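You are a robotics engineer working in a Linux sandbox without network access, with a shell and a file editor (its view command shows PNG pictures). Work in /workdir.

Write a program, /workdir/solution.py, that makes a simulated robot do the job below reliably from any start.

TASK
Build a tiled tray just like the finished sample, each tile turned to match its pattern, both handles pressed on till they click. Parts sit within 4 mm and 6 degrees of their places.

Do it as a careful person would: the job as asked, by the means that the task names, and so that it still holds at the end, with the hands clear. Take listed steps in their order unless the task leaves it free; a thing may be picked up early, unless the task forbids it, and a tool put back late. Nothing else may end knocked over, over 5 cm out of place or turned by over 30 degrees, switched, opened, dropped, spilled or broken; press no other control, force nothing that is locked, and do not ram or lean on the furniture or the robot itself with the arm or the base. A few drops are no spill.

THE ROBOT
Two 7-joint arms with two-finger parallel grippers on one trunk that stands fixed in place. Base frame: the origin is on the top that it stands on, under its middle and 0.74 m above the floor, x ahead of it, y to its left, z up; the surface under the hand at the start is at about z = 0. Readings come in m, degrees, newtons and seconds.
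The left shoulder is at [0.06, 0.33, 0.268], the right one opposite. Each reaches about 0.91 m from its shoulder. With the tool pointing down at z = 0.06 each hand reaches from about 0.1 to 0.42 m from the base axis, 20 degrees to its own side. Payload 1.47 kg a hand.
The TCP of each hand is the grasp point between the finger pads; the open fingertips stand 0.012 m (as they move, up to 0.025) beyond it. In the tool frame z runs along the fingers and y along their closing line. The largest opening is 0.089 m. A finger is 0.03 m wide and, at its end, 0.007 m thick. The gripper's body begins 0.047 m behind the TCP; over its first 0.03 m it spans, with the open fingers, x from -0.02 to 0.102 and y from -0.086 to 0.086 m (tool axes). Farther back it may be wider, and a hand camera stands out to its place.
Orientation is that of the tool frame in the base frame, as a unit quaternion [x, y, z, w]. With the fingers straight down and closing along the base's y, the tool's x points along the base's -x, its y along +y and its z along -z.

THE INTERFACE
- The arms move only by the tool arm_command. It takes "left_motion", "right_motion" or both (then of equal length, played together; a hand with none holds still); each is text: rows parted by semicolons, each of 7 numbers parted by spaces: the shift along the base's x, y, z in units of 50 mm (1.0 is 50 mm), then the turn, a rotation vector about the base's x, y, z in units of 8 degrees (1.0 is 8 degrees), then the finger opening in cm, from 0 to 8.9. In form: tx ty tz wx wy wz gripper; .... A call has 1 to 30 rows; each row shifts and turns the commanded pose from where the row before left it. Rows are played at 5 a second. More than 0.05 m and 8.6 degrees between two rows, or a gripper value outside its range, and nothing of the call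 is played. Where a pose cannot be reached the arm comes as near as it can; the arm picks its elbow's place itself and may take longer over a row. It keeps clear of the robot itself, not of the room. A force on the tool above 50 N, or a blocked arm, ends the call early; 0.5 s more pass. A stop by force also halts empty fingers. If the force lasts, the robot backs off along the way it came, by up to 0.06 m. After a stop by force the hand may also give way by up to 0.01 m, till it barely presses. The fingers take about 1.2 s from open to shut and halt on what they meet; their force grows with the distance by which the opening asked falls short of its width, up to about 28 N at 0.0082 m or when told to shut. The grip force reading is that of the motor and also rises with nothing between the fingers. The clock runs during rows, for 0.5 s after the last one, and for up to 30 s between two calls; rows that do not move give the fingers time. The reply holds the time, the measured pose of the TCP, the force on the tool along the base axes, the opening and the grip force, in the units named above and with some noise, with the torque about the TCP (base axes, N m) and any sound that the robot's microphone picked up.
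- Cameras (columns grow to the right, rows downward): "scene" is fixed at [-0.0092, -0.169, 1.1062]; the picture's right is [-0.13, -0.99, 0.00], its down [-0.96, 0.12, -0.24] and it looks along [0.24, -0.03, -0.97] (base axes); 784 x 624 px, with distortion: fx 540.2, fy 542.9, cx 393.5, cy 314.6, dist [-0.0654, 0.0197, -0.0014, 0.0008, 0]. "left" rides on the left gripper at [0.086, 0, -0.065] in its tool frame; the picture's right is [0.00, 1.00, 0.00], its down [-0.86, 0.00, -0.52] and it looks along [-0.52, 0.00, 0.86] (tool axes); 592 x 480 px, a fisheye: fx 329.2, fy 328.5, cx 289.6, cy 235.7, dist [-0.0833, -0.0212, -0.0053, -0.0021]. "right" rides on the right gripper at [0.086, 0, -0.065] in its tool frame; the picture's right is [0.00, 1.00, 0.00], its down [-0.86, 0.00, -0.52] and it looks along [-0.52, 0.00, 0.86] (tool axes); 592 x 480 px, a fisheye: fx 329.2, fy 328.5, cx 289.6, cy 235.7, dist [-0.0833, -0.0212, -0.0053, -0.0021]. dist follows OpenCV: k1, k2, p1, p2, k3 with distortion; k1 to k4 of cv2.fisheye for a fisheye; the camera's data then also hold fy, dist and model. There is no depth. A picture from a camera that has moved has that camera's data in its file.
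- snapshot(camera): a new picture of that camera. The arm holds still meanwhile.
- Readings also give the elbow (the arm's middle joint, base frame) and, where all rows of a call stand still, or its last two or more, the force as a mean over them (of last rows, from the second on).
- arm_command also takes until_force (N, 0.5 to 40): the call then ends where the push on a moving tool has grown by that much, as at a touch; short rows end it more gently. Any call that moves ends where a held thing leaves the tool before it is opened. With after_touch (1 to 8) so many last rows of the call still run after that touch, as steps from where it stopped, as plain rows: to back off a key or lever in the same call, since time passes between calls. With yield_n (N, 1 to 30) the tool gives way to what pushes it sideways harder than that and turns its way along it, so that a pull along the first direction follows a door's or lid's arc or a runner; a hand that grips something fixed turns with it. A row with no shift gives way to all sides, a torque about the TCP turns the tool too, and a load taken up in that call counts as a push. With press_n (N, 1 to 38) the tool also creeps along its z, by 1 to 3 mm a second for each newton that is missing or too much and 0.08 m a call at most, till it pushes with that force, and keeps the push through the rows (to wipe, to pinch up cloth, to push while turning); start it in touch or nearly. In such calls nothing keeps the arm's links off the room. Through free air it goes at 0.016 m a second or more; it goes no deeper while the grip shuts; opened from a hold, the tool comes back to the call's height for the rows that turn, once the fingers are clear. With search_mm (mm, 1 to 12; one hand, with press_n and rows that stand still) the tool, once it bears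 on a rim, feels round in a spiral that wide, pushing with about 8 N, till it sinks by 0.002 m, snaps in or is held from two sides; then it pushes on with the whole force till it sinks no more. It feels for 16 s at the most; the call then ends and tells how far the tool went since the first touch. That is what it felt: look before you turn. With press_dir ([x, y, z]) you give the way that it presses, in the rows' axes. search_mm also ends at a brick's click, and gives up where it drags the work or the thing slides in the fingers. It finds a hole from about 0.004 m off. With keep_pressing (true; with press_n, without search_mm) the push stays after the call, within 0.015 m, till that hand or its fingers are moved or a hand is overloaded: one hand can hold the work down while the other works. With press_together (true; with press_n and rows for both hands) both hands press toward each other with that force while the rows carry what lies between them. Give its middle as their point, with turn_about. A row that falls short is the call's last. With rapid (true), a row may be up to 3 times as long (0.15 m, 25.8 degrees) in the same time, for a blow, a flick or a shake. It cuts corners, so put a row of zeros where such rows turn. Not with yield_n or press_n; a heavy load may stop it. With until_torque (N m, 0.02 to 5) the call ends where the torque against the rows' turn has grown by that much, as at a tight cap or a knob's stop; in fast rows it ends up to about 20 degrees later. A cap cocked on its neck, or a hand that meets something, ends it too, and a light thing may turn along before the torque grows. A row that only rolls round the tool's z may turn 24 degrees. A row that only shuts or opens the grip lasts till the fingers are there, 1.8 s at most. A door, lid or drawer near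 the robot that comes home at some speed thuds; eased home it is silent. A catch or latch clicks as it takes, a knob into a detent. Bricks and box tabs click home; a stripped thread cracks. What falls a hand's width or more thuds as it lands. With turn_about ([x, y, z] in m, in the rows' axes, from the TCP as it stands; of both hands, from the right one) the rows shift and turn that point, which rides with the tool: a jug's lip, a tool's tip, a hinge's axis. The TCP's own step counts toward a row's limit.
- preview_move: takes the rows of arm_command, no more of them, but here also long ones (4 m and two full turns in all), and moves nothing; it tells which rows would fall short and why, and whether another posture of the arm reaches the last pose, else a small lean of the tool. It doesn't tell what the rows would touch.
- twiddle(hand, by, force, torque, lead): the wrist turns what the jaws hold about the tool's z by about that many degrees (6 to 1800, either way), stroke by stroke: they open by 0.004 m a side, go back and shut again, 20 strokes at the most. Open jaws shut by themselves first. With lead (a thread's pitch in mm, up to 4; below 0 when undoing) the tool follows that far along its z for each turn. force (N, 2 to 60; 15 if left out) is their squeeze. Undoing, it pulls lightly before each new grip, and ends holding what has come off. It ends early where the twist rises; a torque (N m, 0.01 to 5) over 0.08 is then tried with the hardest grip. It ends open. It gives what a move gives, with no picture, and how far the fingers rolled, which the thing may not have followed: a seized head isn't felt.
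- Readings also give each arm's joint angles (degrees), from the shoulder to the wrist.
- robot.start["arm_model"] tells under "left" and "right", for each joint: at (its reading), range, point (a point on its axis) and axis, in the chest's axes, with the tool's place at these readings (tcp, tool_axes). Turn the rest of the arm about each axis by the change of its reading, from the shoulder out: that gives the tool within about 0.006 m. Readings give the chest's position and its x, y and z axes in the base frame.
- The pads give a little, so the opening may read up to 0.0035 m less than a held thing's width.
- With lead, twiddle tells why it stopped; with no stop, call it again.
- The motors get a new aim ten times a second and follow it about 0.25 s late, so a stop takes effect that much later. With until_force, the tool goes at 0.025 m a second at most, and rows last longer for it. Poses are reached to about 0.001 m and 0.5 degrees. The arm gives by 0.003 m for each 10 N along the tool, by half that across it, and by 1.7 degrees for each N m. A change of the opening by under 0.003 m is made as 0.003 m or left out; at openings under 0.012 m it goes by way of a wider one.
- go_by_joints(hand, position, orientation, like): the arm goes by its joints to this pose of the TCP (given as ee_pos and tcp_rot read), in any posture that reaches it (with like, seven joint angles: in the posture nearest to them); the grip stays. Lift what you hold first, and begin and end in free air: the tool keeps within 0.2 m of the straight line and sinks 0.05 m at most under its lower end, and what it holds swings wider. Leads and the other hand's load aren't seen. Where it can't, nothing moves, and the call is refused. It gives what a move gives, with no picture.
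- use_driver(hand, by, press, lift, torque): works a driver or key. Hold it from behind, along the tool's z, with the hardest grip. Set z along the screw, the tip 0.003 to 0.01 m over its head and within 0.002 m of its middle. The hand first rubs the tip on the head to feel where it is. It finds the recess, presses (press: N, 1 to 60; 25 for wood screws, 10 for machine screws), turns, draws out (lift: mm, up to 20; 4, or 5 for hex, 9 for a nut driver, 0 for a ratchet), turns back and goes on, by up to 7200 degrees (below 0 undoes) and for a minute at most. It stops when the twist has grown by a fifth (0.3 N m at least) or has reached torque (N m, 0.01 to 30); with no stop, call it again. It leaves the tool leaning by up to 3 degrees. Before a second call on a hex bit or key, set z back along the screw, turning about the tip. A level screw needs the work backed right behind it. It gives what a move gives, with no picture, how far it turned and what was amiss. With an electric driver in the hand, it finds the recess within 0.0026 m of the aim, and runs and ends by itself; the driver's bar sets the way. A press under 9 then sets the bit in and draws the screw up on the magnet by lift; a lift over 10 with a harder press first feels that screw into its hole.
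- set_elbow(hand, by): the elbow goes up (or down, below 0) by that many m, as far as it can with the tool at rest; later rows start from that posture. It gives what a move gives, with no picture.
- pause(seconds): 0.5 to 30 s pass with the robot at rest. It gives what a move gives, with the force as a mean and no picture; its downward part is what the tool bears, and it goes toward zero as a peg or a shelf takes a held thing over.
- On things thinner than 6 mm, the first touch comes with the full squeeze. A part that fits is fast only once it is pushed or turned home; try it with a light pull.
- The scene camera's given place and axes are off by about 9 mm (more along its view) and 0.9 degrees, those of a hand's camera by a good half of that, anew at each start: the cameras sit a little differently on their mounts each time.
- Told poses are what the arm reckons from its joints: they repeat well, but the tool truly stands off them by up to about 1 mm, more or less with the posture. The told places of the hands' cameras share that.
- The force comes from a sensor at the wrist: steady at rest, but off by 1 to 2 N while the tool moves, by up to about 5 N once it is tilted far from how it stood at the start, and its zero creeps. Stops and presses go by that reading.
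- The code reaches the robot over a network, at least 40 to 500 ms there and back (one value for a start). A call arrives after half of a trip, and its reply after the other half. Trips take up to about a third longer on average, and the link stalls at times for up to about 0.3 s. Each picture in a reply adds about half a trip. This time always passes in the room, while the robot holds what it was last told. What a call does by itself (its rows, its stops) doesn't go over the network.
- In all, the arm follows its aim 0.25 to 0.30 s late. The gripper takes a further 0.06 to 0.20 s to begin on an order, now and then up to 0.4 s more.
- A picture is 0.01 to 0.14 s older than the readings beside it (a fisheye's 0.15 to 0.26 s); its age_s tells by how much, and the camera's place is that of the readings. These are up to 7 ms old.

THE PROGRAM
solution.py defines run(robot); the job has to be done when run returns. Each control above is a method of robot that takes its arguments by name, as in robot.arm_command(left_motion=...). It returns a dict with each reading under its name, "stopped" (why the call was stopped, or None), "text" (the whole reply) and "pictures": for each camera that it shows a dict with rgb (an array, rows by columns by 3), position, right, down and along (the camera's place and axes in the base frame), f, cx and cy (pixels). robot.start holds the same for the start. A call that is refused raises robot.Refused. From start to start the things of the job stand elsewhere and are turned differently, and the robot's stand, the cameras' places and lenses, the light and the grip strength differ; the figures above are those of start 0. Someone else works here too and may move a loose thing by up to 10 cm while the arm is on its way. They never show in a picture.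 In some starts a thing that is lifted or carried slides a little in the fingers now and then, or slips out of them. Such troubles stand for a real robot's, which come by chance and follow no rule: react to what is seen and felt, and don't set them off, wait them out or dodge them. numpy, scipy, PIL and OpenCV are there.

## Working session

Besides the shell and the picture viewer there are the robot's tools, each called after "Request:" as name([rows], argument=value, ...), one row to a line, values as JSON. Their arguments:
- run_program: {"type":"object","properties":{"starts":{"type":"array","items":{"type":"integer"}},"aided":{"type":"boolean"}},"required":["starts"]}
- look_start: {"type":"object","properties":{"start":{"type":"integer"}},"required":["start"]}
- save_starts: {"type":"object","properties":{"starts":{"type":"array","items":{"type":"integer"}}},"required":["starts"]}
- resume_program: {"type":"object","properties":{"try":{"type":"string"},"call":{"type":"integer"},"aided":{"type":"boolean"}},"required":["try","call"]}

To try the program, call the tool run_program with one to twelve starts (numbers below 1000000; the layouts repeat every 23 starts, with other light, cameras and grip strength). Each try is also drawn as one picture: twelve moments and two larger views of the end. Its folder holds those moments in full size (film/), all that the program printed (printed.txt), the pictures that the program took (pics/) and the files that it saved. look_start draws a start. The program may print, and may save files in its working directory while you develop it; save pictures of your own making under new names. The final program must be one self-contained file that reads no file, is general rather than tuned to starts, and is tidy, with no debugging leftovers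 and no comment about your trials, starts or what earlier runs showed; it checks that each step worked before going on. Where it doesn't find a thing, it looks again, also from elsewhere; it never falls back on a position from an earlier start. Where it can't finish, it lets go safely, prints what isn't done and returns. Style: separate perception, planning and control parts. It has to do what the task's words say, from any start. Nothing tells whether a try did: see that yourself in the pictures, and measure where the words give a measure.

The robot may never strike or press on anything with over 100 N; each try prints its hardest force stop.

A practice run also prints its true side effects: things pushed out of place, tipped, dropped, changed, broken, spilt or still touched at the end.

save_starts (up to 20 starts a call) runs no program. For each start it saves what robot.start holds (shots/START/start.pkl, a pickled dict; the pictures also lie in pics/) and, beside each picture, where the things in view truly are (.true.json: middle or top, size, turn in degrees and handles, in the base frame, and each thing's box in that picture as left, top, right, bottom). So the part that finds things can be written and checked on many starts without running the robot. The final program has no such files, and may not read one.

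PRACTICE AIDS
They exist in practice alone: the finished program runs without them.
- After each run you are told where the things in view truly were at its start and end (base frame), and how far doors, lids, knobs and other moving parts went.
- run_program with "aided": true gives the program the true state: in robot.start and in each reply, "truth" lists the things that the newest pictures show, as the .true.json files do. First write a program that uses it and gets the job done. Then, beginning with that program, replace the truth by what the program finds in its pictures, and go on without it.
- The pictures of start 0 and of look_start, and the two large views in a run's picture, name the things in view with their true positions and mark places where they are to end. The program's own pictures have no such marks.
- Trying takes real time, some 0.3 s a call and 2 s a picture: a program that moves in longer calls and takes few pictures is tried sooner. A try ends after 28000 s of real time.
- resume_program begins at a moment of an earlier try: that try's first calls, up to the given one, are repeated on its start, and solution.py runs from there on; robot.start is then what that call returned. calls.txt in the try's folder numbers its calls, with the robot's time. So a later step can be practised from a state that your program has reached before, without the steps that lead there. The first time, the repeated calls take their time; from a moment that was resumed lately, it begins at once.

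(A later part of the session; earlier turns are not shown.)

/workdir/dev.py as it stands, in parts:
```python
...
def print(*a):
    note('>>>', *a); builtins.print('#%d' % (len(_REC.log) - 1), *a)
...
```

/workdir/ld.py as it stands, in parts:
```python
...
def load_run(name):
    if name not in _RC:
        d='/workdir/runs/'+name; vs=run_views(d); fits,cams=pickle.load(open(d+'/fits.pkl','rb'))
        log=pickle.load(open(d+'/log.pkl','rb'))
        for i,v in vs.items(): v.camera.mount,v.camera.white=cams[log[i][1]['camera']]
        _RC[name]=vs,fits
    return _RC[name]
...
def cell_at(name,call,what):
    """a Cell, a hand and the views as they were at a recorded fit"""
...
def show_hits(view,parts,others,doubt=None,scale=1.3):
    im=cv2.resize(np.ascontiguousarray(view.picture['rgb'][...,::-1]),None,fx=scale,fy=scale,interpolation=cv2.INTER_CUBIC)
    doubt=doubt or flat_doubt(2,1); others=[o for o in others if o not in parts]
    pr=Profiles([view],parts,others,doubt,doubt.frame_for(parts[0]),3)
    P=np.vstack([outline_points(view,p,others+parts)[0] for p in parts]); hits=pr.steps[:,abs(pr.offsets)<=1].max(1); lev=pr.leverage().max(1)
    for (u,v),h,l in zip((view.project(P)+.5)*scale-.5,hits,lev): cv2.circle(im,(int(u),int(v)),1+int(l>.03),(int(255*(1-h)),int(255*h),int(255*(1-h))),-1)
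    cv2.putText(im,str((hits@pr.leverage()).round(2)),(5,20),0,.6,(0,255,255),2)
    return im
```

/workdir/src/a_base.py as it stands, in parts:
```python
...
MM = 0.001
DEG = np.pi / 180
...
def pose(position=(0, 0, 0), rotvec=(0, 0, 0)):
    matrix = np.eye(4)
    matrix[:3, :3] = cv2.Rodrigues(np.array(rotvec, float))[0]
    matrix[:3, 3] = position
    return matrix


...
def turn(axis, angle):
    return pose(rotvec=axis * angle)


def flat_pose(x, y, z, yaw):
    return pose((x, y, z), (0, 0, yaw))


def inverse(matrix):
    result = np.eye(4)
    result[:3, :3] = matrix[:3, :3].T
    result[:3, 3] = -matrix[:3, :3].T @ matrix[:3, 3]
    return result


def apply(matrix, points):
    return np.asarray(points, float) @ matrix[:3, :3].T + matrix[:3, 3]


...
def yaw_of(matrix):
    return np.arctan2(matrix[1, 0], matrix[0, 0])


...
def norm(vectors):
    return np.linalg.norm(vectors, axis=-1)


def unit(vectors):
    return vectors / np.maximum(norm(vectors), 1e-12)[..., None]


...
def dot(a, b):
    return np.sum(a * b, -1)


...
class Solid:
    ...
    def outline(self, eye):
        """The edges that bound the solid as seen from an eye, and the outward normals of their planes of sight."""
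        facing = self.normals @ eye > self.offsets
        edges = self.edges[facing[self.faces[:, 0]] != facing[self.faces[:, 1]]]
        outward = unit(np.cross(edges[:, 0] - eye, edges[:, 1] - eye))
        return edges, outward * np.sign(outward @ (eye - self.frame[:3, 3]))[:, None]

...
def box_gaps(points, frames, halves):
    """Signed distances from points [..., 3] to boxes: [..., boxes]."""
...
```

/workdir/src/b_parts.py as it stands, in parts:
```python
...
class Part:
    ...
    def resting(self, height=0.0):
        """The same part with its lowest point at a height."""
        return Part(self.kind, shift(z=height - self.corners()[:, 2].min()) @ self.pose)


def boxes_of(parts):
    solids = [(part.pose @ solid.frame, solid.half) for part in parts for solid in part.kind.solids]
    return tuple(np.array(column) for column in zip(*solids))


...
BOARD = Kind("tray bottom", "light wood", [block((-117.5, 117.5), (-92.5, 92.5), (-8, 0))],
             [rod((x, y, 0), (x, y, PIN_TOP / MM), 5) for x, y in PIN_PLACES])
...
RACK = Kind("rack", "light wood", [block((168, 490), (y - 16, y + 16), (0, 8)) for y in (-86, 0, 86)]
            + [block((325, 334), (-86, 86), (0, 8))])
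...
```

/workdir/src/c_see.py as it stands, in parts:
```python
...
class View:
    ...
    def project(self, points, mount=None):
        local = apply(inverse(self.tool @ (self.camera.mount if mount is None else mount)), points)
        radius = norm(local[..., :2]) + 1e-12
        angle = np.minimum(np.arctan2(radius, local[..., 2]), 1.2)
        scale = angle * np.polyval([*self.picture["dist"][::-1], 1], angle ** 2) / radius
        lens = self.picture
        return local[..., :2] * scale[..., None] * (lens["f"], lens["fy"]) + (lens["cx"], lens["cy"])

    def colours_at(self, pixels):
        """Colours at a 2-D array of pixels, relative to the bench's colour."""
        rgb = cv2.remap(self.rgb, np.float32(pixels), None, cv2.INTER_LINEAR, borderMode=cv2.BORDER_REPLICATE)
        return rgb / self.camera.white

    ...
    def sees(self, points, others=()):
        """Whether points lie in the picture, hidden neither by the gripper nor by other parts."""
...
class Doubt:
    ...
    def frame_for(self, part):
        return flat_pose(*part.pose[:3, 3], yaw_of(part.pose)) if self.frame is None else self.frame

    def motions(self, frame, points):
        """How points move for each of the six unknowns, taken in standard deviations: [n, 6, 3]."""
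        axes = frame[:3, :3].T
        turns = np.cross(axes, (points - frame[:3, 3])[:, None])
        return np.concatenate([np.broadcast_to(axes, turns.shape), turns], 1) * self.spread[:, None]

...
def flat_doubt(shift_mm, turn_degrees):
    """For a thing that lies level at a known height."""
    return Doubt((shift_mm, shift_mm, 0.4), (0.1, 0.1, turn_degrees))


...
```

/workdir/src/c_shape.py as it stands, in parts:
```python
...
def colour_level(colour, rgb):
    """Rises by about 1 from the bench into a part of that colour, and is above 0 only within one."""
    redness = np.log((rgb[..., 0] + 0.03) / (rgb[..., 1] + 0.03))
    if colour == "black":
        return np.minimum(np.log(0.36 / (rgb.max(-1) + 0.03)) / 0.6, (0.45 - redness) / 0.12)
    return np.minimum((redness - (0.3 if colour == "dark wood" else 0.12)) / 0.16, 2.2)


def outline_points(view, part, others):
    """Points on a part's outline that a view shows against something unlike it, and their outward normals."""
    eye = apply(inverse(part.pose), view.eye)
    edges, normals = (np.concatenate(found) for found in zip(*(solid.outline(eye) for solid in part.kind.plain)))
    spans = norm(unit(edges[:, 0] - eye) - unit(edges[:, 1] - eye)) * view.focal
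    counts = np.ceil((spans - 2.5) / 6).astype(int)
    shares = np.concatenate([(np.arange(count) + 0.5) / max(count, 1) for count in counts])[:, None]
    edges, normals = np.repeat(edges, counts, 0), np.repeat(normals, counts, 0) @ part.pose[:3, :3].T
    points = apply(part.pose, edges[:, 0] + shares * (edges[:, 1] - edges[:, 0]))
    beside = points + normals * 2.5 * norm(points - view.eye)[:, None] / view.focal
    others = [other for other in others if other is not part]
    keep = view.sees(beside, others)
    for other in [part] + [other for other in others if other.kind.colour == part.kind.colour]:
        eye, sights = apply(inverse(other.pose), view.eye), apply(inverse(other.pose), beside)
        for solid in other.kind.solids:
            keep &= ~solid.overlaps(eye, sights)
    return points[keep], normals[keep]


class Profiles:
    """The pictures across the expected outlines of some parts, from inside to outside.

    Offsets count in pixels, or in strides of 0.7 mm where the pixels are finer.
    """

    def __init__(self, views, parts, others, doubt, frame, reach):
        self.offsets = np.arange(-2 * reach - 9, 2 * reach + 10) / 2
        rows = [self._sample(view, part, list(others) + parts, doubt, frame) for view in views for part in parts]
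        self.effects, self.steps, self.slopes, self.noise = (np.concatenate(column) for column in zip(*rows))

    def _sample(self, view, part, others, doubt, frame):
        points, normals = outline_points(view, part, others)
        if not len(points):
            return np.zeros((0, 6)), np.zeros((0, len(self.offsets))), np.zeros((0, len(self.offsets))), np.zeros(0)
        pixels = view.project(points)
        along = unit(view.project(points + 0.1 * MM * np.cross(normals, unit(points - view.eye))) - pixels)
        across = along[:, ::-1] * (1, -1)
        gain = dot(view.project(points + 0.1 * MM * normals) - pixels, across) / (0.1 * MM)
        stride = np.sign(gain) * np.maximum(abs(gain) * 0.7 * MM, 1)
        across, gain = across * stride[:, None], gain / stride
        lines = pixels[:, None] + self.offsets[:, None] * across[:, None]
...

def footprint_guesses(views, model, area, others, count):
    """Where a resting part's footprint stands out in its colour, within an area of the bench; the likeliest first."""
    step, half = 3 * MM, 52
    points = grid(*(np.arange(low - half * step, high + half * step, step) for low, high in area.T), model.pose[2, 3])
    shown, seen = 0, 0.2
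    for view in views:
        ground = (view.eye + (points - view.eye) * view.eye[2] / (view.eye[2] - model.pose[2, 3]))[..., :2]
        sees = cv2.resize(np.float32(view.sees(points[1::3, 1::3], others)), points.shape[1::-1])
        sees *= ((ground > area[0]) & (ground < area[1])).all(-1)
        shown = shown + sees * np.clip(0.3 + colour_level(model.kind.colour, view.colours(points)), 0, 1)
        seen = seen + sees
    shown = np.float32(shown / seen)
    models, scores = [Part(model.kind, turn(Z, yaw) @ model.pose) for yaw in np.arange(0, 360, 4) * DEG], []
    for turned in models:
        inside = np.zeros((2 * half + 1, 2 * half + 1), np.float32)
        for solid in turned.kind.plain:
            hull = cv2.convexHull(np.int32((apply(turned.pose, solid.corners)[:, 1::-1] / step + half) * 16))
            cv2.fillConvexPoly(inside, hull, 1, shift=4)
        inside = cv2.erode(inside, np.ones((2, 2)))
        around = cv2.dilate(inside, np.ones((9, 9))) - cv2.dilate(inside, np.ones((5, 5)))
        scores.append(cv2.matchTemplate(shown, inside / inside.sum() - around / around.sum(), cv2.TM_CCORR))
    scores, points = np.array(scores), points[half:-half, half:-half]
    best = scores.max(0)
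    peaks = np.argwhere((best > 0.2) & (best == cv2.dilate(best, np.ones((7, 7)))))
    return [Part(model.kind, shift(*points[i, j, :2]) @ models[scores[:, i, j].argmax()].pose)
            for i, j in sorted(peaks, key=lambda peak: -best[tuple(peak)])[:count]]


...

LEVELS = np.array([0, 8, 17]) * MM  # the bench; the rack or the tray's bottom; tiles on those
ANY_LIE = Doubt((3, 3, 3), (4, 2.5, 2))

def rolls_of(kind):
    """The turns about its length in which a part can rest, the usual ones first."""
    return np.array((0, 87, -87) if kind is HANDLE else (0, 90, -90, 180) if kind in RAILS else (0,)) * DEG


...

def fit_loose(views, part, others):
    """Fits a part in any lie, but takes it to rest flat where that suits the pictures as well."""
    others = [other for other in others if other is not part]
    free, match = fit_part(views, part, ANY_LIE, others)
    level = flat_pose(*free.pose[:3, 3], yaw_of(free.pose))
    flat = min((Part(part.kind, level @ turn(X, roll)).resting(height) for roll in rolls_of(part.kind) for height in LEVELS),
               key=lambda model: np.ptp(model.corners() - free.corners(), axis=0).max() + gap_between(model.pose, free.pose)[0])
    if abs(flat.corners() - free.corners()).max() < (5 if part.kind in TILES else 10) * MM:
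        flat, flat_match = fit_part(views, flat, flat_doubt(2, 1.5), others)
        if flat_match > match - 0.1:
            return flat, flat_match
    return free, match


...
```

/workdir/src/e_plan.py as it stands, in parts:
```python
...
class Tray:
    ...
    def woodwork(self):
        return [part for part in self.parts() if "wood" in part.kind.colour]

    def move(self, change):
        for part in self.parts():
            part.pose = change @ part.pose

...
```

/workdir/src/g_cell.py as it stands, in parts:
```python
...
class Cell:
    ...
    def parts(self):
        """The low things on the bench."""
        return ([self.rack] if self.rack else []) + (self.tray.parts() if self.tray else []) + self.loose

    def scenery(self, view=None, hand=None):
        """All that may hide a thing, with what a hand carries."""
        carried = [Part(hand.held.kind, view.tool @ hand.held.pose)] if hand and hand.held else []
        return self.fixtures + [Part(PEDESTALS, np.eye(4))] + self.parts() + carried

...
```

```bash
cd /workdir && cat src/h_build.py
```

```text
# ======================================================================================
# Control: the steps of the job
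# ======================================================================================

FINGER_THICKNESS = 7 * MM
ROW_END = 100.3 * MM    # where the outer edge of a row is pushed to
PROBES = np.array([(0, 0), (0, 0), (0, 0), (0, 1), (0, -1), (1, 0), (-1, 0), (1, 1), (-1, -1), (1, -1), (-1, 1)] * 2) * 0.7 * MM
MAX_SETBACKS = 4


class Builder:
    def __init__(self, cell):
        self.cell = cell
        self.chance = np.random.default_rng(0)
        self.setbacks = 0
        self.clicked = []

    def hands_for(self, kind):
        """The hands to try, the one nearer to the rack first for tiles."""
        cell = self.cell
        return [cell.left, cell.right] if kind in TILES and cell.rack.pose[1, 3] > 0.15 else [cell.right, cell.left]

    def plan(self, hand, options, opening):
        """The best of some ways; after setbacks, chance has a say so that the same one is not tried again and again."""
        for option in options:
            option.cost += self.chance.uniform(0, 0.5 * min(self.setbacks, 5))
        return self.cell.plan(hand, options, opening) if options else None

    # ---- taking and leaving

    def plan_pick(self, hand, parts, grip_costs):
        options = [option for part in parts for option in pick_options(part, grip_costs, self.cell.parts())]
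        return self.plan(hand, options, max((option.opening for option in options), default=0))

    def come_down(self, hand, goal):
        hand.move(raised(goal, 0.022))
        if hand.feel(goal, 4 * MM, 4) > 2 * MM:
            raise Trouble("the fingers met something on their way down")

    def pick(self, hand, reach):
        cell, part = self.cell, reach.part
        hand.open_to(reach.opening)
        cell.travel_to(hand, reach.posture)
        views = [hand.look()]
        seen, match = fit_loose(views, part, cell.scenery())
        if match < good_match(part.kind):
            seen, match = fit_loose([cell.look_at(hand, part.pose[:3, 3], 0.2, views)], part, cell.scenery())
            if match < good_match(part.kind):
                raise Trouble(f"a {part.kind.name} is no longer where it was")
            cell.travel_to(hand, reach.posture)
        part.pose = seen.pose
        self.come_down(hand, part.pose @ reach.grip.pose)
        cell.loose.remove(part)
        hand.grasp(part, reach.grip.width)
        hand.rise(LIFT)

    def set_down(self, hand):
        """Leaves the held part on a free bit of the bench, upright if it can."""
        cell = self.cell
        cell.measure_held(hand, hand.look())
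        options = set_down_options(hand.held, hand.held_width, hand.arm.base, cell.area, cell.scenery(), cell.tray.bottom)
        for option in options:
            option.cost += 3 * norm(option.spot[:2, 3] - hand.tool[:2, 3])
        reach = self.plan(hand, sorted(options, key=lambda option: option.cost)[:250], hand.held_width + 0.008)
        if reach is None:
            raise Trouble(f"no free place for a {hand.held.kind.name}")
        _, down, back, away = reach.poses
        cell.travel_to(hand, reach.posture)
        hand.move(raised(down, 0.015))
        hand.feel(down, 2 * MM, 3)
        part = hand.release(0.008)
        hand.move(back, step=0.01)
        hand.move(away)
        cell.loose.append(part)
        views = [cell.look_at(hand, part.pose[:3, 3], 0.22)]
        views.append(cell.look_at(hand, part.pose[:3, 3], 0.22, views))
        upright = Part(part.kind, flat_pose(*part.pose[:3, 3], yaw_of(part.pose))).resting()
        seen, match = fit_loose(views, upright, [other for other in cell.scenery() if other is not part])
        if match < good_match(part.kind) + 0.1:
            raise Trouble(f"a {part.kind.name} did not stay as it was set down")
        part.pose = seen.pose

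    def shift_aside(self, parts):
        """Moves one of some parts to where it is easy to take."""
        for hand in self.hands_for(parts[0].kind):
            self.cell.use(hand)
            reach = self.plan_pick(hand, parts, lambda grip: 0.0)
            if reach:
                self.pick(hand, reach)
                return self.set_down(hand)
        raise Trouble(f"no hand can take a {parts[0].kind.name}")

    def slide_tray(self, goal):
        """Takes hold of a rail that sits on its pins and slides the tray over the bench."""
        cell, hand, tray = self.cell, self.cell.right, self.cell.tray
        cell.use(hand)
        options = [option for slot in tray.long_rails if slot.part
                   for option in pick_options(slot.part, lambda grip: 40 * abs(grip.along) - grip.cost, cell.parts())]
        for option in options:
            option.in_tray = inverse(tray.bottom.pose) @ option.poses[1]
            option.poses += [goal @ option.in_tray, raised(goal @ option.in_tray, LIFT)]
        reach = self.plan(hand, options, 0.028)
        if reach is None:
            raise Trouble("the tray cannot be slid to a roomier place")
        hand.open_to(reach.opening)
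        cell.travel_to(hand, reach.posture)
        cell.follow_tray(hand)
        self.come_down(hand, tray.bottom.pose @ reach.in_tray)
        hand.open_to(0.006)
        if not hand.grips(reach.grip.width):
            raise Trouble("the tray's rail is not between the fingers")
        start = hand.aim
        way = [blend(tray.bottom.pose, goal, share) @ inverse(tray.bottom.pose) @ start for share in (0.25, 0.5, 0.75, 1)]
        hand.play(way, 5 * MM, until_force=14)
        tray.move(hand.aim @ inverse(start))
        hand.open_to(0.022)
        hand.rise(LIFT)
        cell.follow_tray(hand)

    # ---- filling a slot

    def fill(self, slot):
        """Fetches a part and mounts it; or, if none can be mounted as it lies, shifts one to a better place."""
        cell, costs = self.cell, {}
        parts = [part for part in cell.loose if part.kind is slot.kind]
        hand = self.hands_for(slot.kind)[0]
        cell.use(hand)

        def mounting_cost(grip):
            key = grip.pose.round(4).tobytes()
            if key not in costs and suits_mounting(slot.kind, grip):
                options = mount_options(cell.tray, slot, Part(slot.kind, inverse(grip.pose)), grip.width, cell.parts())
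                reach = options and best_reach(cell.obstacles(hand), options, hand_spheres(grip.width + 0.006))
                costs[key] = reach.cost if reach else None
            return costs.get(key)

        reach = self.plan_pick(hand, parts, mounting_cost)
        if reach:
            self.pick(hand, reach)
            self.mount(hand, slot)
        elif any(mounting_cost(grip) is not None for family in grips_of(slot.kind) for grip in family):
            self.shift_aside(parts)
        else:
            raise Trouble(f"the place of a {slot.kind.name} cannot be reached")

    def mount(self, hand, slot):
        cell = self.cell
        reach = self.plan(hand, mount_options(cell.tray, slot, hand.held, hand.held_width, cell.parts()), hand.held_width + 0.006)
        if reach is None:
            raise Trouble(f"the {slot.kind.name} cannot be brought to its place")
        cell.travel_to(hand, reach.posture)
        (self.lay_tile if slot.kind in TILES else self.slip_on_pins)(hand, reach.place)
        hand.release(0.006)
        slot.part = Part(slot.kind, cell.tray.bottom.pose @ slot.start)
        hand.rise(LIFT)
        if slot.kind in TILES:
            views = [hand.look()]
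            slot.part = (cell.part_in(slot, views)
                         or cell.part_in(slot, [cell.look_at(hand, slot.part.pose[:3, 3], 0.2, views)]))
            if slot.part is None:
                raise Trouble(f"the {slot.kind.name} does not sit in its place")

    def aim_for(self, hand, place):
        """The tool's pose that puts the held part at a place in the tray, from one picture that shows both."""
        view = hand.look()
        if not self.cell.measure_held(hand, view):
            raise Trouble(f"cannot see how the {hand.held.kind.name} sits in the hand")
        self.cell.follow_tray(hand, view)
        return self.cell.tray.bottom.pose @ place @ inverse(hand.held.pose)

    def lay_tile(self, hand, place):
        """Lowers a tile, a little way from the rail, and slides it up to the rail."""
        inward = shift(y=-3 * MM * np.sign(np.round(place[1, 3], 2)))
        for _ in range(3):
            goal = raised(self.aim_for(hand, inward @ place), 0.3 * MM)
            hand.move(raised(goal, 0.024))
            if hand.feel(goal, 3 * MM, 3) < 2.5 * MM:
                break
            hand.move(raised(goal, LIFT))
        else:
            raise Trouble(f"the {hand.held.kind.name} does not go down into its place")
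        if inward[1, 3]:
            bottom = self.cell.tray.bottom.pose
            hand.play([bottom @ inverse(inward) @ inverse(bottom) @ goal], 2 * MM)

    def slip_on_pins(self, hand, place):
        """Lowers a rail or a handle over two pins, trying a little aside if it meets their tops."""
        kind, bottom = hand.held.kind, self.cell.tray.bottom
        entry = PIN_TOP - {LONG_RAIL: 0, SHORT_RAIL: 10 * MM, HANDLE: 20 * MM}[kind]
        hand.move(raised(self.aim_for(hand, place), entry + 5 * MM))
        for probe in PROBES:
            goal = self.aim_for(hand, shift(*probe) @ place)
            hand.move(raised(goal, entry + 3 * MM))
            if hand.feel(raised(goal, entry - 3.5 * MM), MM, 2.5) < 2 * MM:
                hand.feel(goal, 3 * MM, 4)
                view = hand.look()
                self.cell.measure_held(hand, view)
                heights = (apply(view.tool @ hand.held.pose, kind.corners) - apply(bottom.pose @ place, kind.corners))[:, 2]
                if heights.max() < (entry - 2 * MM if kind is HANDLE else 4 * MM):
                    return
            hand.move(raised(goal, entry + 5 * MM))
        raise Trouble(f"the {kind.name} does not go onto its pins")

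    # ---- closing the rows

    def measure_tiles(self, hand):
        """Looks down on the tray and fits each tile in it."""
        cell, views, unseen = self.cell, [], self.cell.tray.tiles
        hand.open_to(WIDE_OPEN)
        while unseen and len(views) < 4:
            views.append(cell.look_at(hand, cell.tray.bottom.pose[:3, 3], 0.21, views))
            cell.follow_tray(hand, views[-1])
            fits = {slot: fit_part(views[-1:], slot.part, flat_doubt(4, 3), cell.scenery()) for slot in unseen}
            for slot, (tile, match) in fits.items():
                if match > GOOD_TILE_MATCH:
                    slot.part.pose = tile.pose
            unseen = [slot for slot, (_, match) in fits.items() if match <= GOOD_TILE_MATCH]
        if unseen:
            raise Trouble("a tile in the tray is not where it was")

    def open_row_ends(self):
        """The outer tiles that still reach into the room of a short rail."""
        tray = self.cell.tray
        return [(row, side) for side in (0, -1) for row in tray.rows
                if abs(apply(tray.local(row[side].part), row[side].kind.corners)[:, 0]).max() > ROW_END + 0.9 * MM]

    def push_row(self, hand, row, side):
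        """Pushes the end of a row inward with the back of the shut fingers."""
        cell, tray = self.cell, self.cell.tray
        tile, outward = row[side].part, np.sign(row[side].place[0, 3])
        edge = abs(apply(tray.local(tile), tile.kind.corners)[:, 0]).max()

        def poses(yaw):
            start, end = (tray.bottom.pose @ tool_pose((outward * (x + FINGER_THICKNESS), row[side].place[1, 3], 2 * MM + fingertip(0)), yaw)
                          for x in (edge + 5 * MM, ROW_END))
            return [raised(start, LIFT), start, end, raised(blend(end, start, 0.3), LIFT)]

        hand.open_to(0)
        reach = self.plan(hand, [Reach(poses(yaw), yaw=yaw) for yaw in (np.pi / 2, -np.pi / 2)], 0)
        if reach is None:
            raise Trouble("the end of a row cannot be reached")
        cell.travel_to(hand, reach.posture)
        cell.follow_tray(hand)
        _, start, end, _ = poses(reach.yaw)
        self.come_down(hand, start)
        hand.feel(end, 3 * MM, 5)
        pushed = abs(apply(inverse(tray.bottom.pose), hand.tool[:3, 3])[0]) - FINGER_THICKNESS
        clear = blend(hand.aim, start, 0.3)
        hand.move(clear, raised(clear, LIFT))
        front = pushed - 0.025
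        for slot in row[::1 if side == 0 else -1]:
            ahead = min(front - outward * tray.local(slot.part)[0, 3], 0)
            slot.part.pose = tray.bottom.pose @ shift(outward * ahead) @ tray.local(slot.part)
            front = outward * tray.local(slot.part)[0, 3] - 0.05

    def close_rows(self):
        hand = self.cell.right
        self.cell.use(hand)
        for _ in range(4):
            self.measure_tiles(hand)
            ends = self.open_row_ends()
            if not ends:
                return
            for row, side in ends:
                self.push_row(hand, row, side)
        raise Trouble("the rows of tiles do not close up")

    # ---- pressing a handle on

    def press_handle(self, slot):
        cell, hand = self.cell, self.cell.right
        cell.use(hand)
        hand.open_to(0)
        for along in (0.042, -0.042):
            def poses(yaw):
                home = cell.tray.bottom.pose @ slot.place @ tool_pose((along, 0, 5 * MM + fingertip(0)), yaw)
                return [raised(home, 0.04), home]

            reach = self.plan(hand, [Reach(poses(yaw), yaw=yaw) for yaw in (np.pi / 2, -np.pi / 2)], 0)
            if reach is None:
                raise Trouble("a handle cannot be reached for pressing")
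            cell.travel_to(hand, reach.posture)
            cell.follow_tray(hand)
            above, home = poses(reach.yaw)
            hand.move(raised(home, 0.014))
            for force in (5, 10, 10, 10):
                hand.feel(raised(home, -0.013), MM, force)
                note("press", force, (hand.tool[2, 3] - home[2, 3]) / MM, hand.reading("contact_force"))
            hand.move(above)
        self.clicked.append(slot)

    # ---- the whole job

    def advance(self):
        """Does the next thing that the tray needs. Tells whether there was one."""
        cell, tray = self.cell, self.cell.tray
        empty = [slot for slot in tray.slots if slot.part is None]
        unpressed = [slot for slot in tray.handles if slot.part and slot not in self.clicked]
        if not empty and not unpressed:
            return False
        rails = sorted((slot for slot in tray.long_rails if slot.part is None), key=lambda slot: cramping(
            apply(tray.bottom.pose @ slot.place, np.outer((-0.03, 0.03), X)), cell.fixtures))
        roomier = len(rails) < 2 and roomier_place(tray.bottom, cell.fixtures, cell.rack, cell.loose)
        if roomier:
            goal, blockers = roomier
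            self.shift_aside(blockers) if blockers else self.slide_tray(goal)
        elif rails:
            self.fill(rails[0])
        elif empty and empty[0] in tray.tiles:
            self.fill(empty[0])
        elif not any(slot.part for slot in tray.short_rails) and self.open_row_ends():
            self.close_rows()
        elif unpressed:
            self.press_handle(unpressed[0])
        else:
            self.fill(empty[0])
        return True

    def recover(self):
        """Frees the hands and finds out how things stand."""
        for hand in self.cell.hands:
            if hand.tool[2, 3] < 0.09:
                if not hand.held:
                    hand.open_to(min(hand.width + 0.004, WIDE_OPEN))
                hand.rise(0.1 - hand.tool[2, 3])
            if hand.held:
                self.set_down(hand)
        self.cell.survey()

    def build(self):
        self.cell.find_rack()
        self.cell.survey()
        troubled = False
        while self.setbacks < MAX_SETBACKS:
            try:
                if troubled:
                    self.recover()
                    troubled = False
                if not self.advance():
                    return
            except Trouble as trouble:
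                print("Trying again:", trouble)
                self.setbacks, troubled = self.setbacks + 1, True


def run(robot):
    cell = Cell(robot)
    Builder(cell).build()
    for hand in cell.hands:
        cell.park(hand)
```

View /workdir/start0/pics/000_scene.png

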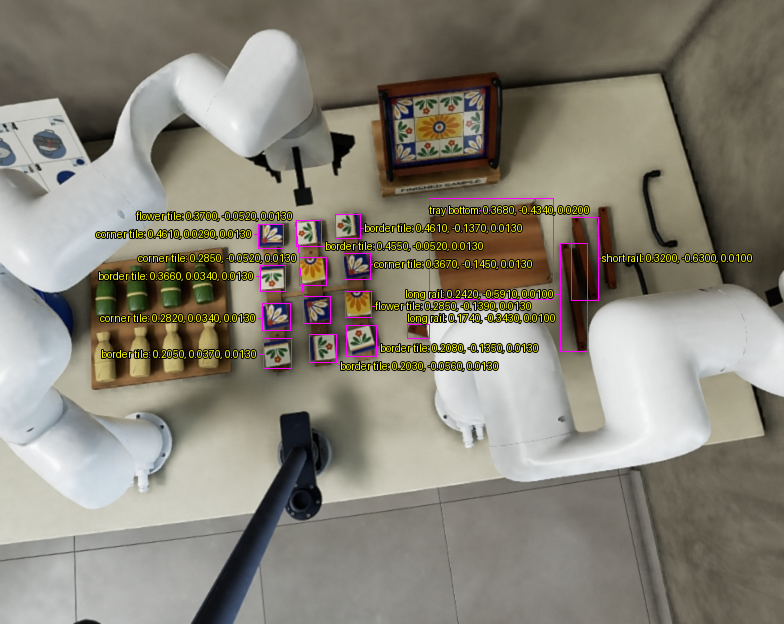

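```bash
cd /workdir && cat t27.py t29.py tb.sh; ls runs runs/008_start20; cat runs/008_start20/printed.txt
```

```text
exec(open('/workdir/ld.py').read())
ims=[]
for run,call in (('008_start20',70),('008_start20',126),('008_start9',178),('008_start14',260)):
    c,h,vs=cell_at(run,call,'fit_tray'); ims.append(show_hits(vs[0],c.tray.woodwork(),c.scenery(vs[0],h),scale=1.1))
c,h,vs=cell_at('008_start9',40,'measure_held'); v=vs[0]
ims.append(show_hits(v,[Part(h.held.kind,v.tool@h.held.pose)],[],Doubt((2,.5,1),(.3,1,.3),v.tool@shift(z=.02)),scale=1.1))
c,h,vs=cell_at('008_start14',168,'measure_held'); v=vs[0]
ims.append(overlay(v,[Part(h.held.kind,v.tool@h.held.pose)],1.1))
sheet('a.jpg',ims,3)
exec(open('/workdir/ld.py').read())
st=pickle.load(open('shots/0/start.pkl','rb')); arms={s:Arm(s,st['arm_model'][s]) for s in('left','right')}
print(st['arm_model']['right']['range'])
rows=[]
for f in sorted(glob.glob('runs/*/log.pkl')):
    if f<'runs/006' or not any(a in f for a in sys.argv[1:]): continue
    last=None
    for i,(n,kw,r) in enumerate(pickle.load(open(f,'rb'))):
        if n=='go_by_joints':
            h=kw['hand']; a=np.array(last[h+'_joint angles'])*DEG; b=np.array(kw['like'])*DEG; arm=arms[h]
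            Q=np.linspace(a,b,40); c,ra,l=arm.spheres(Q,hand_spheres(last[h+'_gripper_width'])); g=self_gaps(c,ra,l)
            P=arm.tool_poses(Q)[:,:3,3]; u=unit(P[-1]-P[0]); near=P[0]+np.clip((P-P[0])@u,0,norm(P[-1]-P[0]))[:,None]*u
            line=np.linspace(P[0],P[-1],40)
            ref=isinstance(r,str)
            if ref or max(abs(a[4]),abs(b[4]))>50*DEG:
                print(f[5:16],i,'REF' if ref else 'ok ',(a/DEG).round().astype(int),(b/DEG).round().astype(int),'gap %.0f end %.0f dev %.0f/%.0f sink %.0f tilt %.0f'%(g.min()*1e3,g[-1]*1e3,norm(P-near).max()*1e3,norm(P-line).max()*1e3,(min(P[0,2],P[-1,2])-P[:,2].min())*1e3,max(tool_tilt(t) for t in arm.tool_poses(Q))/DEG),'' if ref else np.round(r[h+'_joint angles']).astype(int))
        if not isinstance(r,str) and 'right_ee_pos' in r: last=r
#!/bin/bash
# tb.sh run [lines]: lines before each trouble
grep -B${2:-4} '^>>> Try' runs/$1/trace.txt | cut -c1-${3:-170}
runs:
003_start15
004_start0
005_start0
005_start10
005_start13
005_start14
005_start16
005_start19
005_start20
005_start21
005_start22
005_start6
005_start7
005_start8
006_start20
007_start14
008_start14
008_start20
008_start22
008_start9

runs/008_start20:
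calls.txt
film
film.png
fits.pkl
log.pkl
pics
printed.txt
solution.py
trace.txt
#70 Trying again: the tray is no longer where it was
#90 Trying again: the tray is no longer where it was
#126 Trying again: the tray is no longer where it was
#275 Trying again: a border tile is not in the right hand
#277 cpu 68 pics 82
```

```bash
cd /workdir && python t27.py && echo ok
```

```text
ok
```

View /workdir/view/a.jpg

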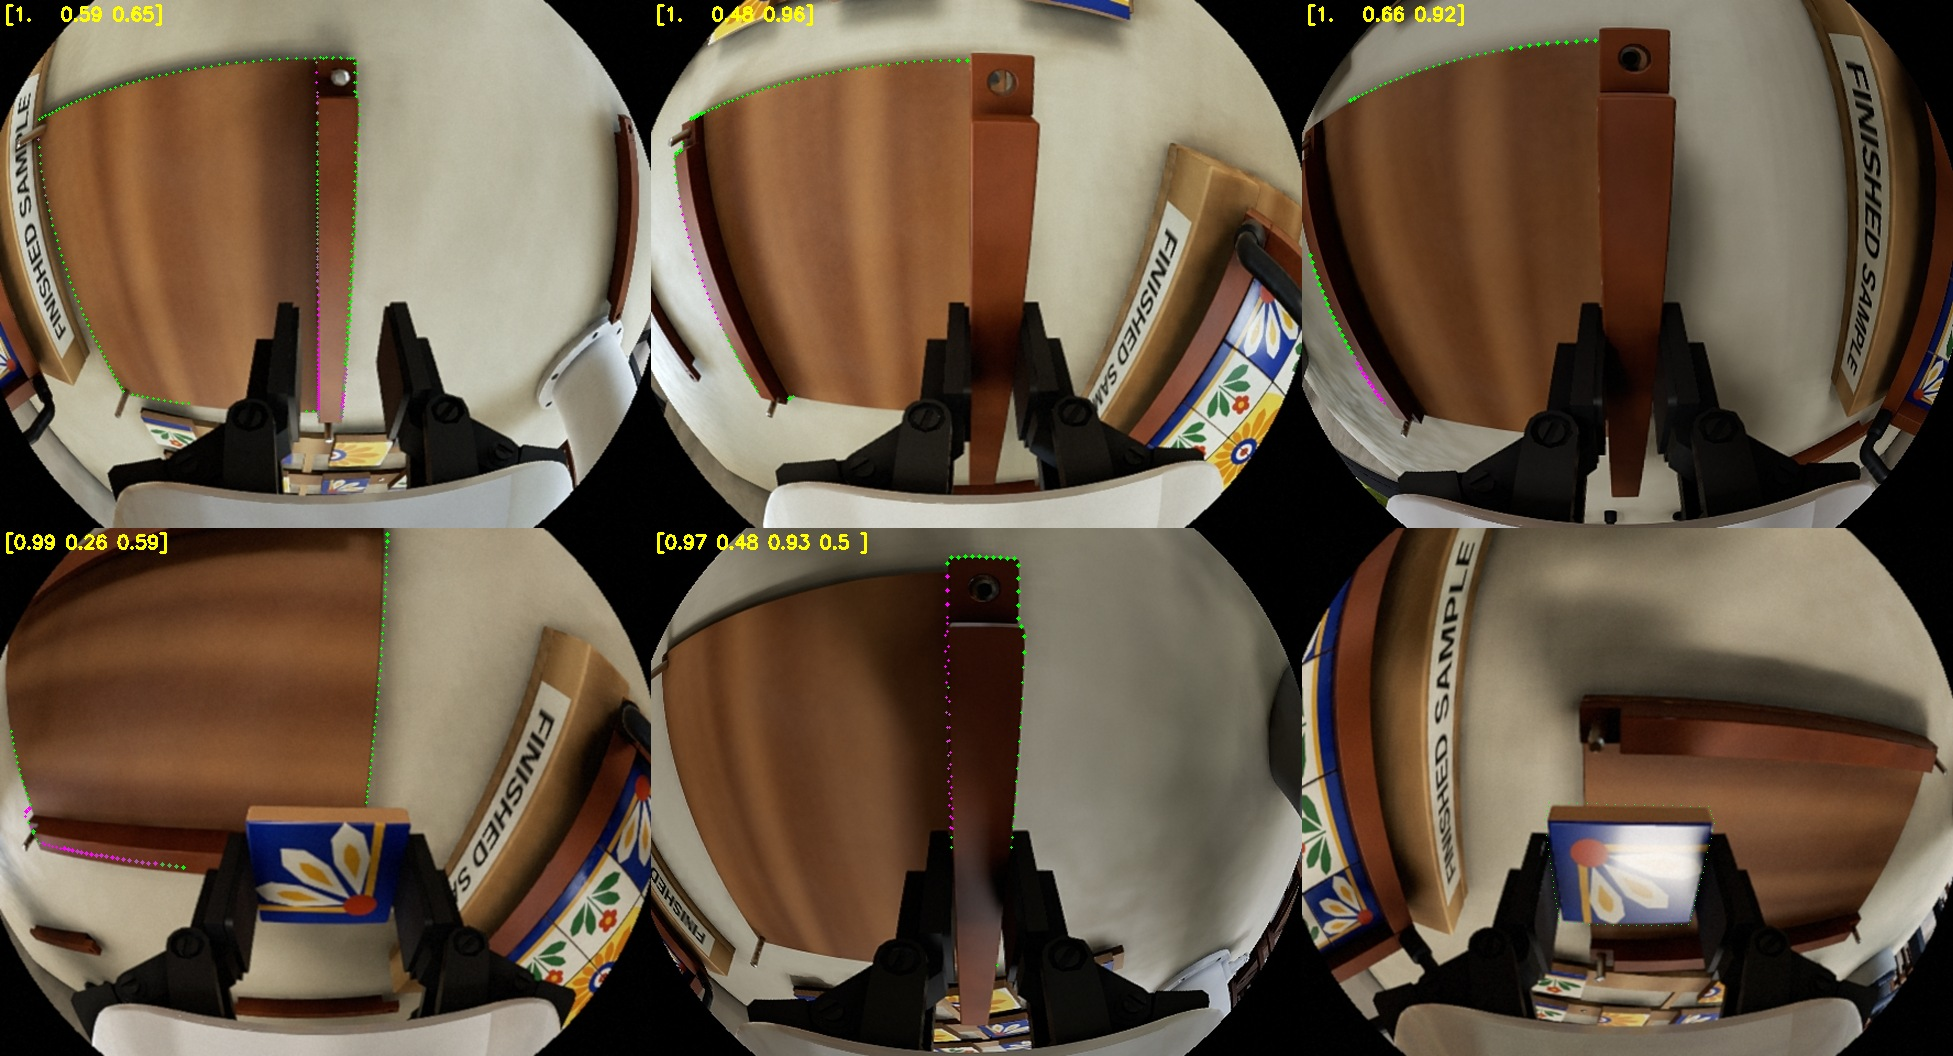

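```bash
cd /workdir && cp -r src src_008 && python - <<'EOF'
import re
p='src/c_shape.py'; s=open(p).read()
a=s.index('def outline_points'); b=s.index('def footprint_guesses')
new='''def outline_points(view, part, others):
    """Points on a part's outline that a view shows against something unlike it.

    Gives them with their outward normals and with whether the bare bench is what lies behind them.
    """
    eye = apply(inverse(part.pose), view.eye)
    edges, normals = (np.concatenate(found) for found in zip(*(solid.outline(eye) for solid in part.kind.plain)))
    spans = norm(unit(edges[:, 0] - eye) - unit(edges[:, 1] - eye)) * view.focal
    counts = np.ceil((spans - 2.5) / 6).astype(int)
    shares = np.concatenate([(np.arange(count) + 0.5) / max(count, 1) for count in counts])[:, None]
    edges, normals = np.repeat(edges, counts, 0), np.repeat(normals, counts, 0) @ part.pose[:3, :3].T
    points = apply(part.pose, edges[:, 0] + shares * (edges[:, 1] - edges[:, 0]))
    beside = points + normals * 2.5 * norm(points - view.eye)[:, None] / view.focal
    ground = view.eye + (beside - view.eye) * (view.eye[2] + 3 * MM) / np.maximum(view.eye[2] - beside[:, 2:], 0.01)
    others = [other for other in others if other is not part]
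    keep = view.sees(beside, others) & view.sees(ground, [part] + [o for o in others if o.kind.colour == part.kind.colour])
    return points[keep], normals[keep], view.sees(ground[keep], others)


class Profiles:
    """The pictures across the expected outlines of some parts, from inside to outside.

    Offsets count in pixels, or in strides of a given length where the pixels are finer.
    """

    def __init__(self, views, parts, others, doubt, frame, reach, stride):
        self.offsets = np.arange(-2 * reach - 9, 2 * reach + 10) / 2
        outlines = [(view, part, *outline_points(view, part, list(others) + parts)) for view in views for part in parts]
        rows = [self._sample(*outline, doubt, frame, stride) for outline in outlines if len(outline[2])]
        self.count = sum(len(row[0]) for row in rows)
        if rows:
            self.effects, self.steps, self.slopes, self.noise, self.weights = (np.concatenate(column) for column in zip(*rows))

    def _sample(self, view, part, points, normals, on_bench, doubt, frame, stride):
        pixels = view.project(points)
        along = unit(view.project(points + 0.1 * MM * np.cross(normals, unit(points - view.eye))) - pixels)
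        across = along[:, ::-1] * (1, -1)
        gain = dot(view.project(points + 0.1 * MM * normals) - pixels, across) / (0.1 * MM)
        strides = np.sign(gain) * np.maximum(abs(gain) * stride, 1)
        across, gain = across * strides[:, None], gain / strides
        lines = pixels[:, None] + self.offsets[:, None] * across[:, None]
        rgb = np.mean([view.colours_at(lines + aside * along[:, None]) for aside in (-1.2, 0, 1.2)], 0)
        level = colour_level(part.kind.colour, rgb)
        if part.kind in RAILS:      # with a sheen on it, dark wood is as pale as light wood
            level[on_bench] = colour_level("light wood", rgb)[on_bench]
        inside, outside = np.roll(level, 4, 1), np.roll(level, -4, 1)
        steps = np.clip(inside - outside, 0, 1) * np.clip(1 + 2 * np.maximum(inside, np.roll(level, 9, 1)), 0, 1)
        steps[:, :9] = steps[:, -4:] = 0
        effects = dot(doubt.motions(frame, points), normals[:, None]) * gain[:, None]
        noise = np.where(normals[:, 2] < -0.05, 2.0, 0.5)   # an edge that faces downward borders on its own shadow
        return effects, steps, norm(np.gradient(rgb ** 2.2, axis=1)), noise, np.where(on_bench, 1, 0.15)

    def search(self, unknowns, scale):
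        """The change of the unknowns, among random ones, that puts most of the outline on a step in colour."""
        tries = np.random.default_rng(0).normal(size=(2500, 6)) * scale * np.linspace(0, 1.6, 2500)[:, None] ** 0.5
        blur = 0.5 + 0.15 * scale * np.sqrt(np.mean(np.sum(self.effects ** 2, 1)))
        steps = cv2.GaussianBlur(self.steps * np.clip(self.slopes / 0.1, 0.1, 1), (0, 1), 2 * blur).ravel()
        width = len(self.offsets)
        columns = np.clip(np.round(2 * tries @ self.effects.T) + width // 2, 0, width - 1).astype(int)
        support = steps[columns + np.arange(self.count) * width] @ self.leverage().sum(1)
        return tries[np.argmax(support * (1 - 0.01 * np.sum((tries + unknowns) ** 2, 1)))]

    def leverage(self):
        """Each point's share in fixing each of the unknowns that matter."""
        squares = self.effects ** 2
        squares = squares[:, squares.max(0) > 0.15 * np.median(np.sort(squares.max(0))[-3:])] * self.weights[:, None]
        return squares / squares.sum(0)

    def refine(self, unknowns):
        """The change of the unknowns that puts the outline on the sharpest edges nearby."""
        evidence = self.slopes * self.steps * np.exp(-(self.offsets / 3) ** 2)
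        rows, peak = np.arange(self.count), np.clip(evidence.argmax(1), 1, len(self.offsets) - 2)
        before, top, after = (self.slopes[rows, peak + k] for k in (-1, 0, 1))
        found = self.offsets[peak] + np.clip((after - before) / (4 * np.maximum(2 * top - before - after, 1e-6)), -.4, .4)
        trust, change = self.weights * self.steps[rows, peak] * np.minimum(top / 0.06, 1) / self.noise ** 2 / 4, np.zeros(6)
        for scale in (4, 2, 1, 1):
            weights = trust / (1 + ((found - self.effects @ change) / (scale * self.noise)) ** 2)
            weighted = self.effects.T * weights
            change = np.linalg.solve(weighted @ self.effects + np.eye(6), weighted @ found - unknowns)
        return change

    def match(self):
        """The share of the outline that lies on a step in colour, for the unknown that is worst supported."""
        hits = self.steps[:, abs(self.offsets) <= 1].max(1)
        return (hits @ self.leverage()).min()


def fit_outlines(views, parts, doubt, others=()):
    """Moves some parts as one till their outlines match the pictures. Gives the change and how well they match."""
    frame, coarse = doubt.frame_for(parts[0]), 0.7 * MM
    others = [other for other in others if other not in parts]

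    def fit(searches):
        unknowns = np.zeros(6)
        for scale, stride in [(scale, coarse) for scale in searches] + [(0, coarse), (0, 0), (0, 0), (None, coarse)]:
            change = doubt.change(frame, unknowns)
            moved = [Part(part.kind, change @ part.pose) for part in parts]
            profiles = Profiles(views, moved, others, doubt, frame, int(50 * (scale or 0)) + 3, stride)
            if profiles.count < 15:
                return np.eye(4), 0.0
            if scale is None:
                return change, profiles.match()
            unknowns += profiles.search(unknowns, scale) if scale else profiles.refine(unknowns)

    near = fit(())
    if near[1] > 0.88:
        return near
    far = fit((1, 0.7, 0.25))
    return far if far[1] > near[1] + 0.03 else near


'''
s=s[:a]+new+s[b:]
s=s.replace('''LEVELS = np.array([0, 8, 17]) * MM  # the bench; the rack or the tray's bottom; tiles on those
''','')
s=s.replace('''def fit_loose(views, part, others):''','''def levels_under(part, others):
    """The heights of the level tops that a part may rest on."""
    tops = [(other, apply(other.pose, other.kind.plain[0].corners)[:, 2].max())
            for other in others if other.kind in (RACK, BOARD, *TILES)]
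    return [0.0] + [top for other, top in tops if box_gaps(np.append(part.pose[:2, 3], top), *boxes_of([other])).min() < 0.015]


def fit_loose(views, part, others):''')
s=s.replace('''    flat = min((Part(part.kind, level @ turn(X, roll)).resting(height) for roll in rolls_of(part.kind) for height in LEVELS),
''','''    flat = min((Part(part.kind, level @ turn(X, roll)).resting(height)
                for roll in rolls_of(part.kind) for height in levels_under(free, others)),
''')
open(p,'w').write(s)
p='ld.py'; s=open(p).read()
s=s.replace("doubt.frame_for(parts[0]),3)","doubt.frame_for(parts[0]),3,.0007)")
s=s.replace("1+int(l>.03)","1+int(w>.5)").replace("for (u,v),h,l in zip((view.project(P)+.5)*scale-.5,hits,lev)","for (u,v),h,w in zip((view.project(P)+.5)*scale-.5,hits,pr.weights)")
open(p,'w').write(s)
EOF
cat > t30.py <<'EOF'
exec(open('/workdir/ld.py').read())
for run in sys.argv[1:]:
    vs,fits=load_run(run); out=[]
    for n,call,f in fits:
        if n=='fit_tray':
            c,h,views=cell_at(run,call,n); b=c.tray.bottom.pose.copy(); t=time.time()
            c.tray.move(flat_pose(*b[:2,3],8*MM,yaw_of(b))@inverse(b))
            ch,m=fit_outlines(views,c.tray.woodwork(),flat_doubt(2,1),c.scenery(views[0],h)); p=ch@c.tray.bottom.pose
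            print(run,call,'n%d'%len(views),h.held.kind.name[:6] if h.held else '-','m%.2f'%m,(p[:3,3]*1e3).round(1),'%.2f'%(yaw_of(p)/DEG),'%.1fs'%(time.time()-t))
EOF
python t30.py 008_start20 008_start9 | cut -c10-
```

```text
20 41 n1 long r m0.98 [ 415.2 -407.     7.8] 95.22 0.0s
20 43 n1 long r m0.98 [ 415.4 -406.5    8. ] 95.48 0.0s
20 70 n1 - m0.93 [ 415.4 -406.3    8.5] 95.43 0.0s
20 87 n8 - m0.93 [ 416.5 -407.3    8. ] 95.37 0.2s
20 90 n1 - m0.94 [ 415.1 -406.3    8. ] 95.44 0.0s
20 107 n8 - m0.93 [ 416.4 -407.5    8.1] 95.32 0.2s
20 110 n1 - m0.96 [ 414.3 -406.6    7.7] 95.21 0.0s
20 117 n1 - m0.96 [ 347.  -422.4    7.9] 94.84 0.0s
20 126 n1 long r m0.92 [ 346.7 -421.5    8. ] 94.89 0.0s
20 155 n8 - m0.97 [ 347.6 -423.2    8.3] 95.02 0.2s
20 164 n1 long r m1.00 [ 347.1 -421.2    8.1] 94.94 0.0s
20 166 n1 long r m1.00 [ 347.8 -421.6    7.7] 94.93 0.0s
20 172 n1 long r m1.00 [ 347.1 -420.9    8.2] 95.00 0.0s
20 178 n1 long r m1.00 [ 347.1 -420.3    8.1] 95.02 0.0s
20 184 n1 long r m1.00 [ 347.5 -420.1    8.2] 94.98 0.0s
20 199 n1 corner m1.00 [ 346.8 -420.2    7.8] 95.01 0.0s
20 215 n1 border m1.00 [ 346.4 -420.7    7.8] 95.13 0.1s
20 230 n1 border m0.99 [ 346.5 -421.3    7.8] 95.00 0.1s
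20 245 n1 corner m1.00 [ 346.2 -420.7    8.1] 94.81 0.0s
20 260 n1 corner m0.94 [ 347.1 -420.     7.9] 94.98 0.1s
9 38 n1 long r m1.00 [319.9 -28.9   7.6] 71.30 0.0s
9 70 n8 - m0.99 [320.2 -28.6   7.8] 71.33 0.1s
9 79 n1 long r m1.00 [319.7 -28.9   7.6] 71.23 0.0s
9 110 n8 - m0.98 [319.8 -28.8   7.7] 71.24 0.1s
9 119 n1 long r m1.00 [319.6 -28.9   7.6] 71.21 0.0s
9 150 n8 - m0.99 [319.9 -28.2   7.5] 71.16 0.1s
9 159 n1 long r m1.00 [319.  -29.1   7.9] 71.15 0.0s
9 161 n1 long r m1.00 [319.  -29.2   8.1] 71.22 0.0s
9 176 n1 long r m1.00 [320.2 -28.4   7.9] 71.19 0.0s
9 178 n1 long r m1.00 [320.5 -28.4   8. ] 71.33 0.0s
```

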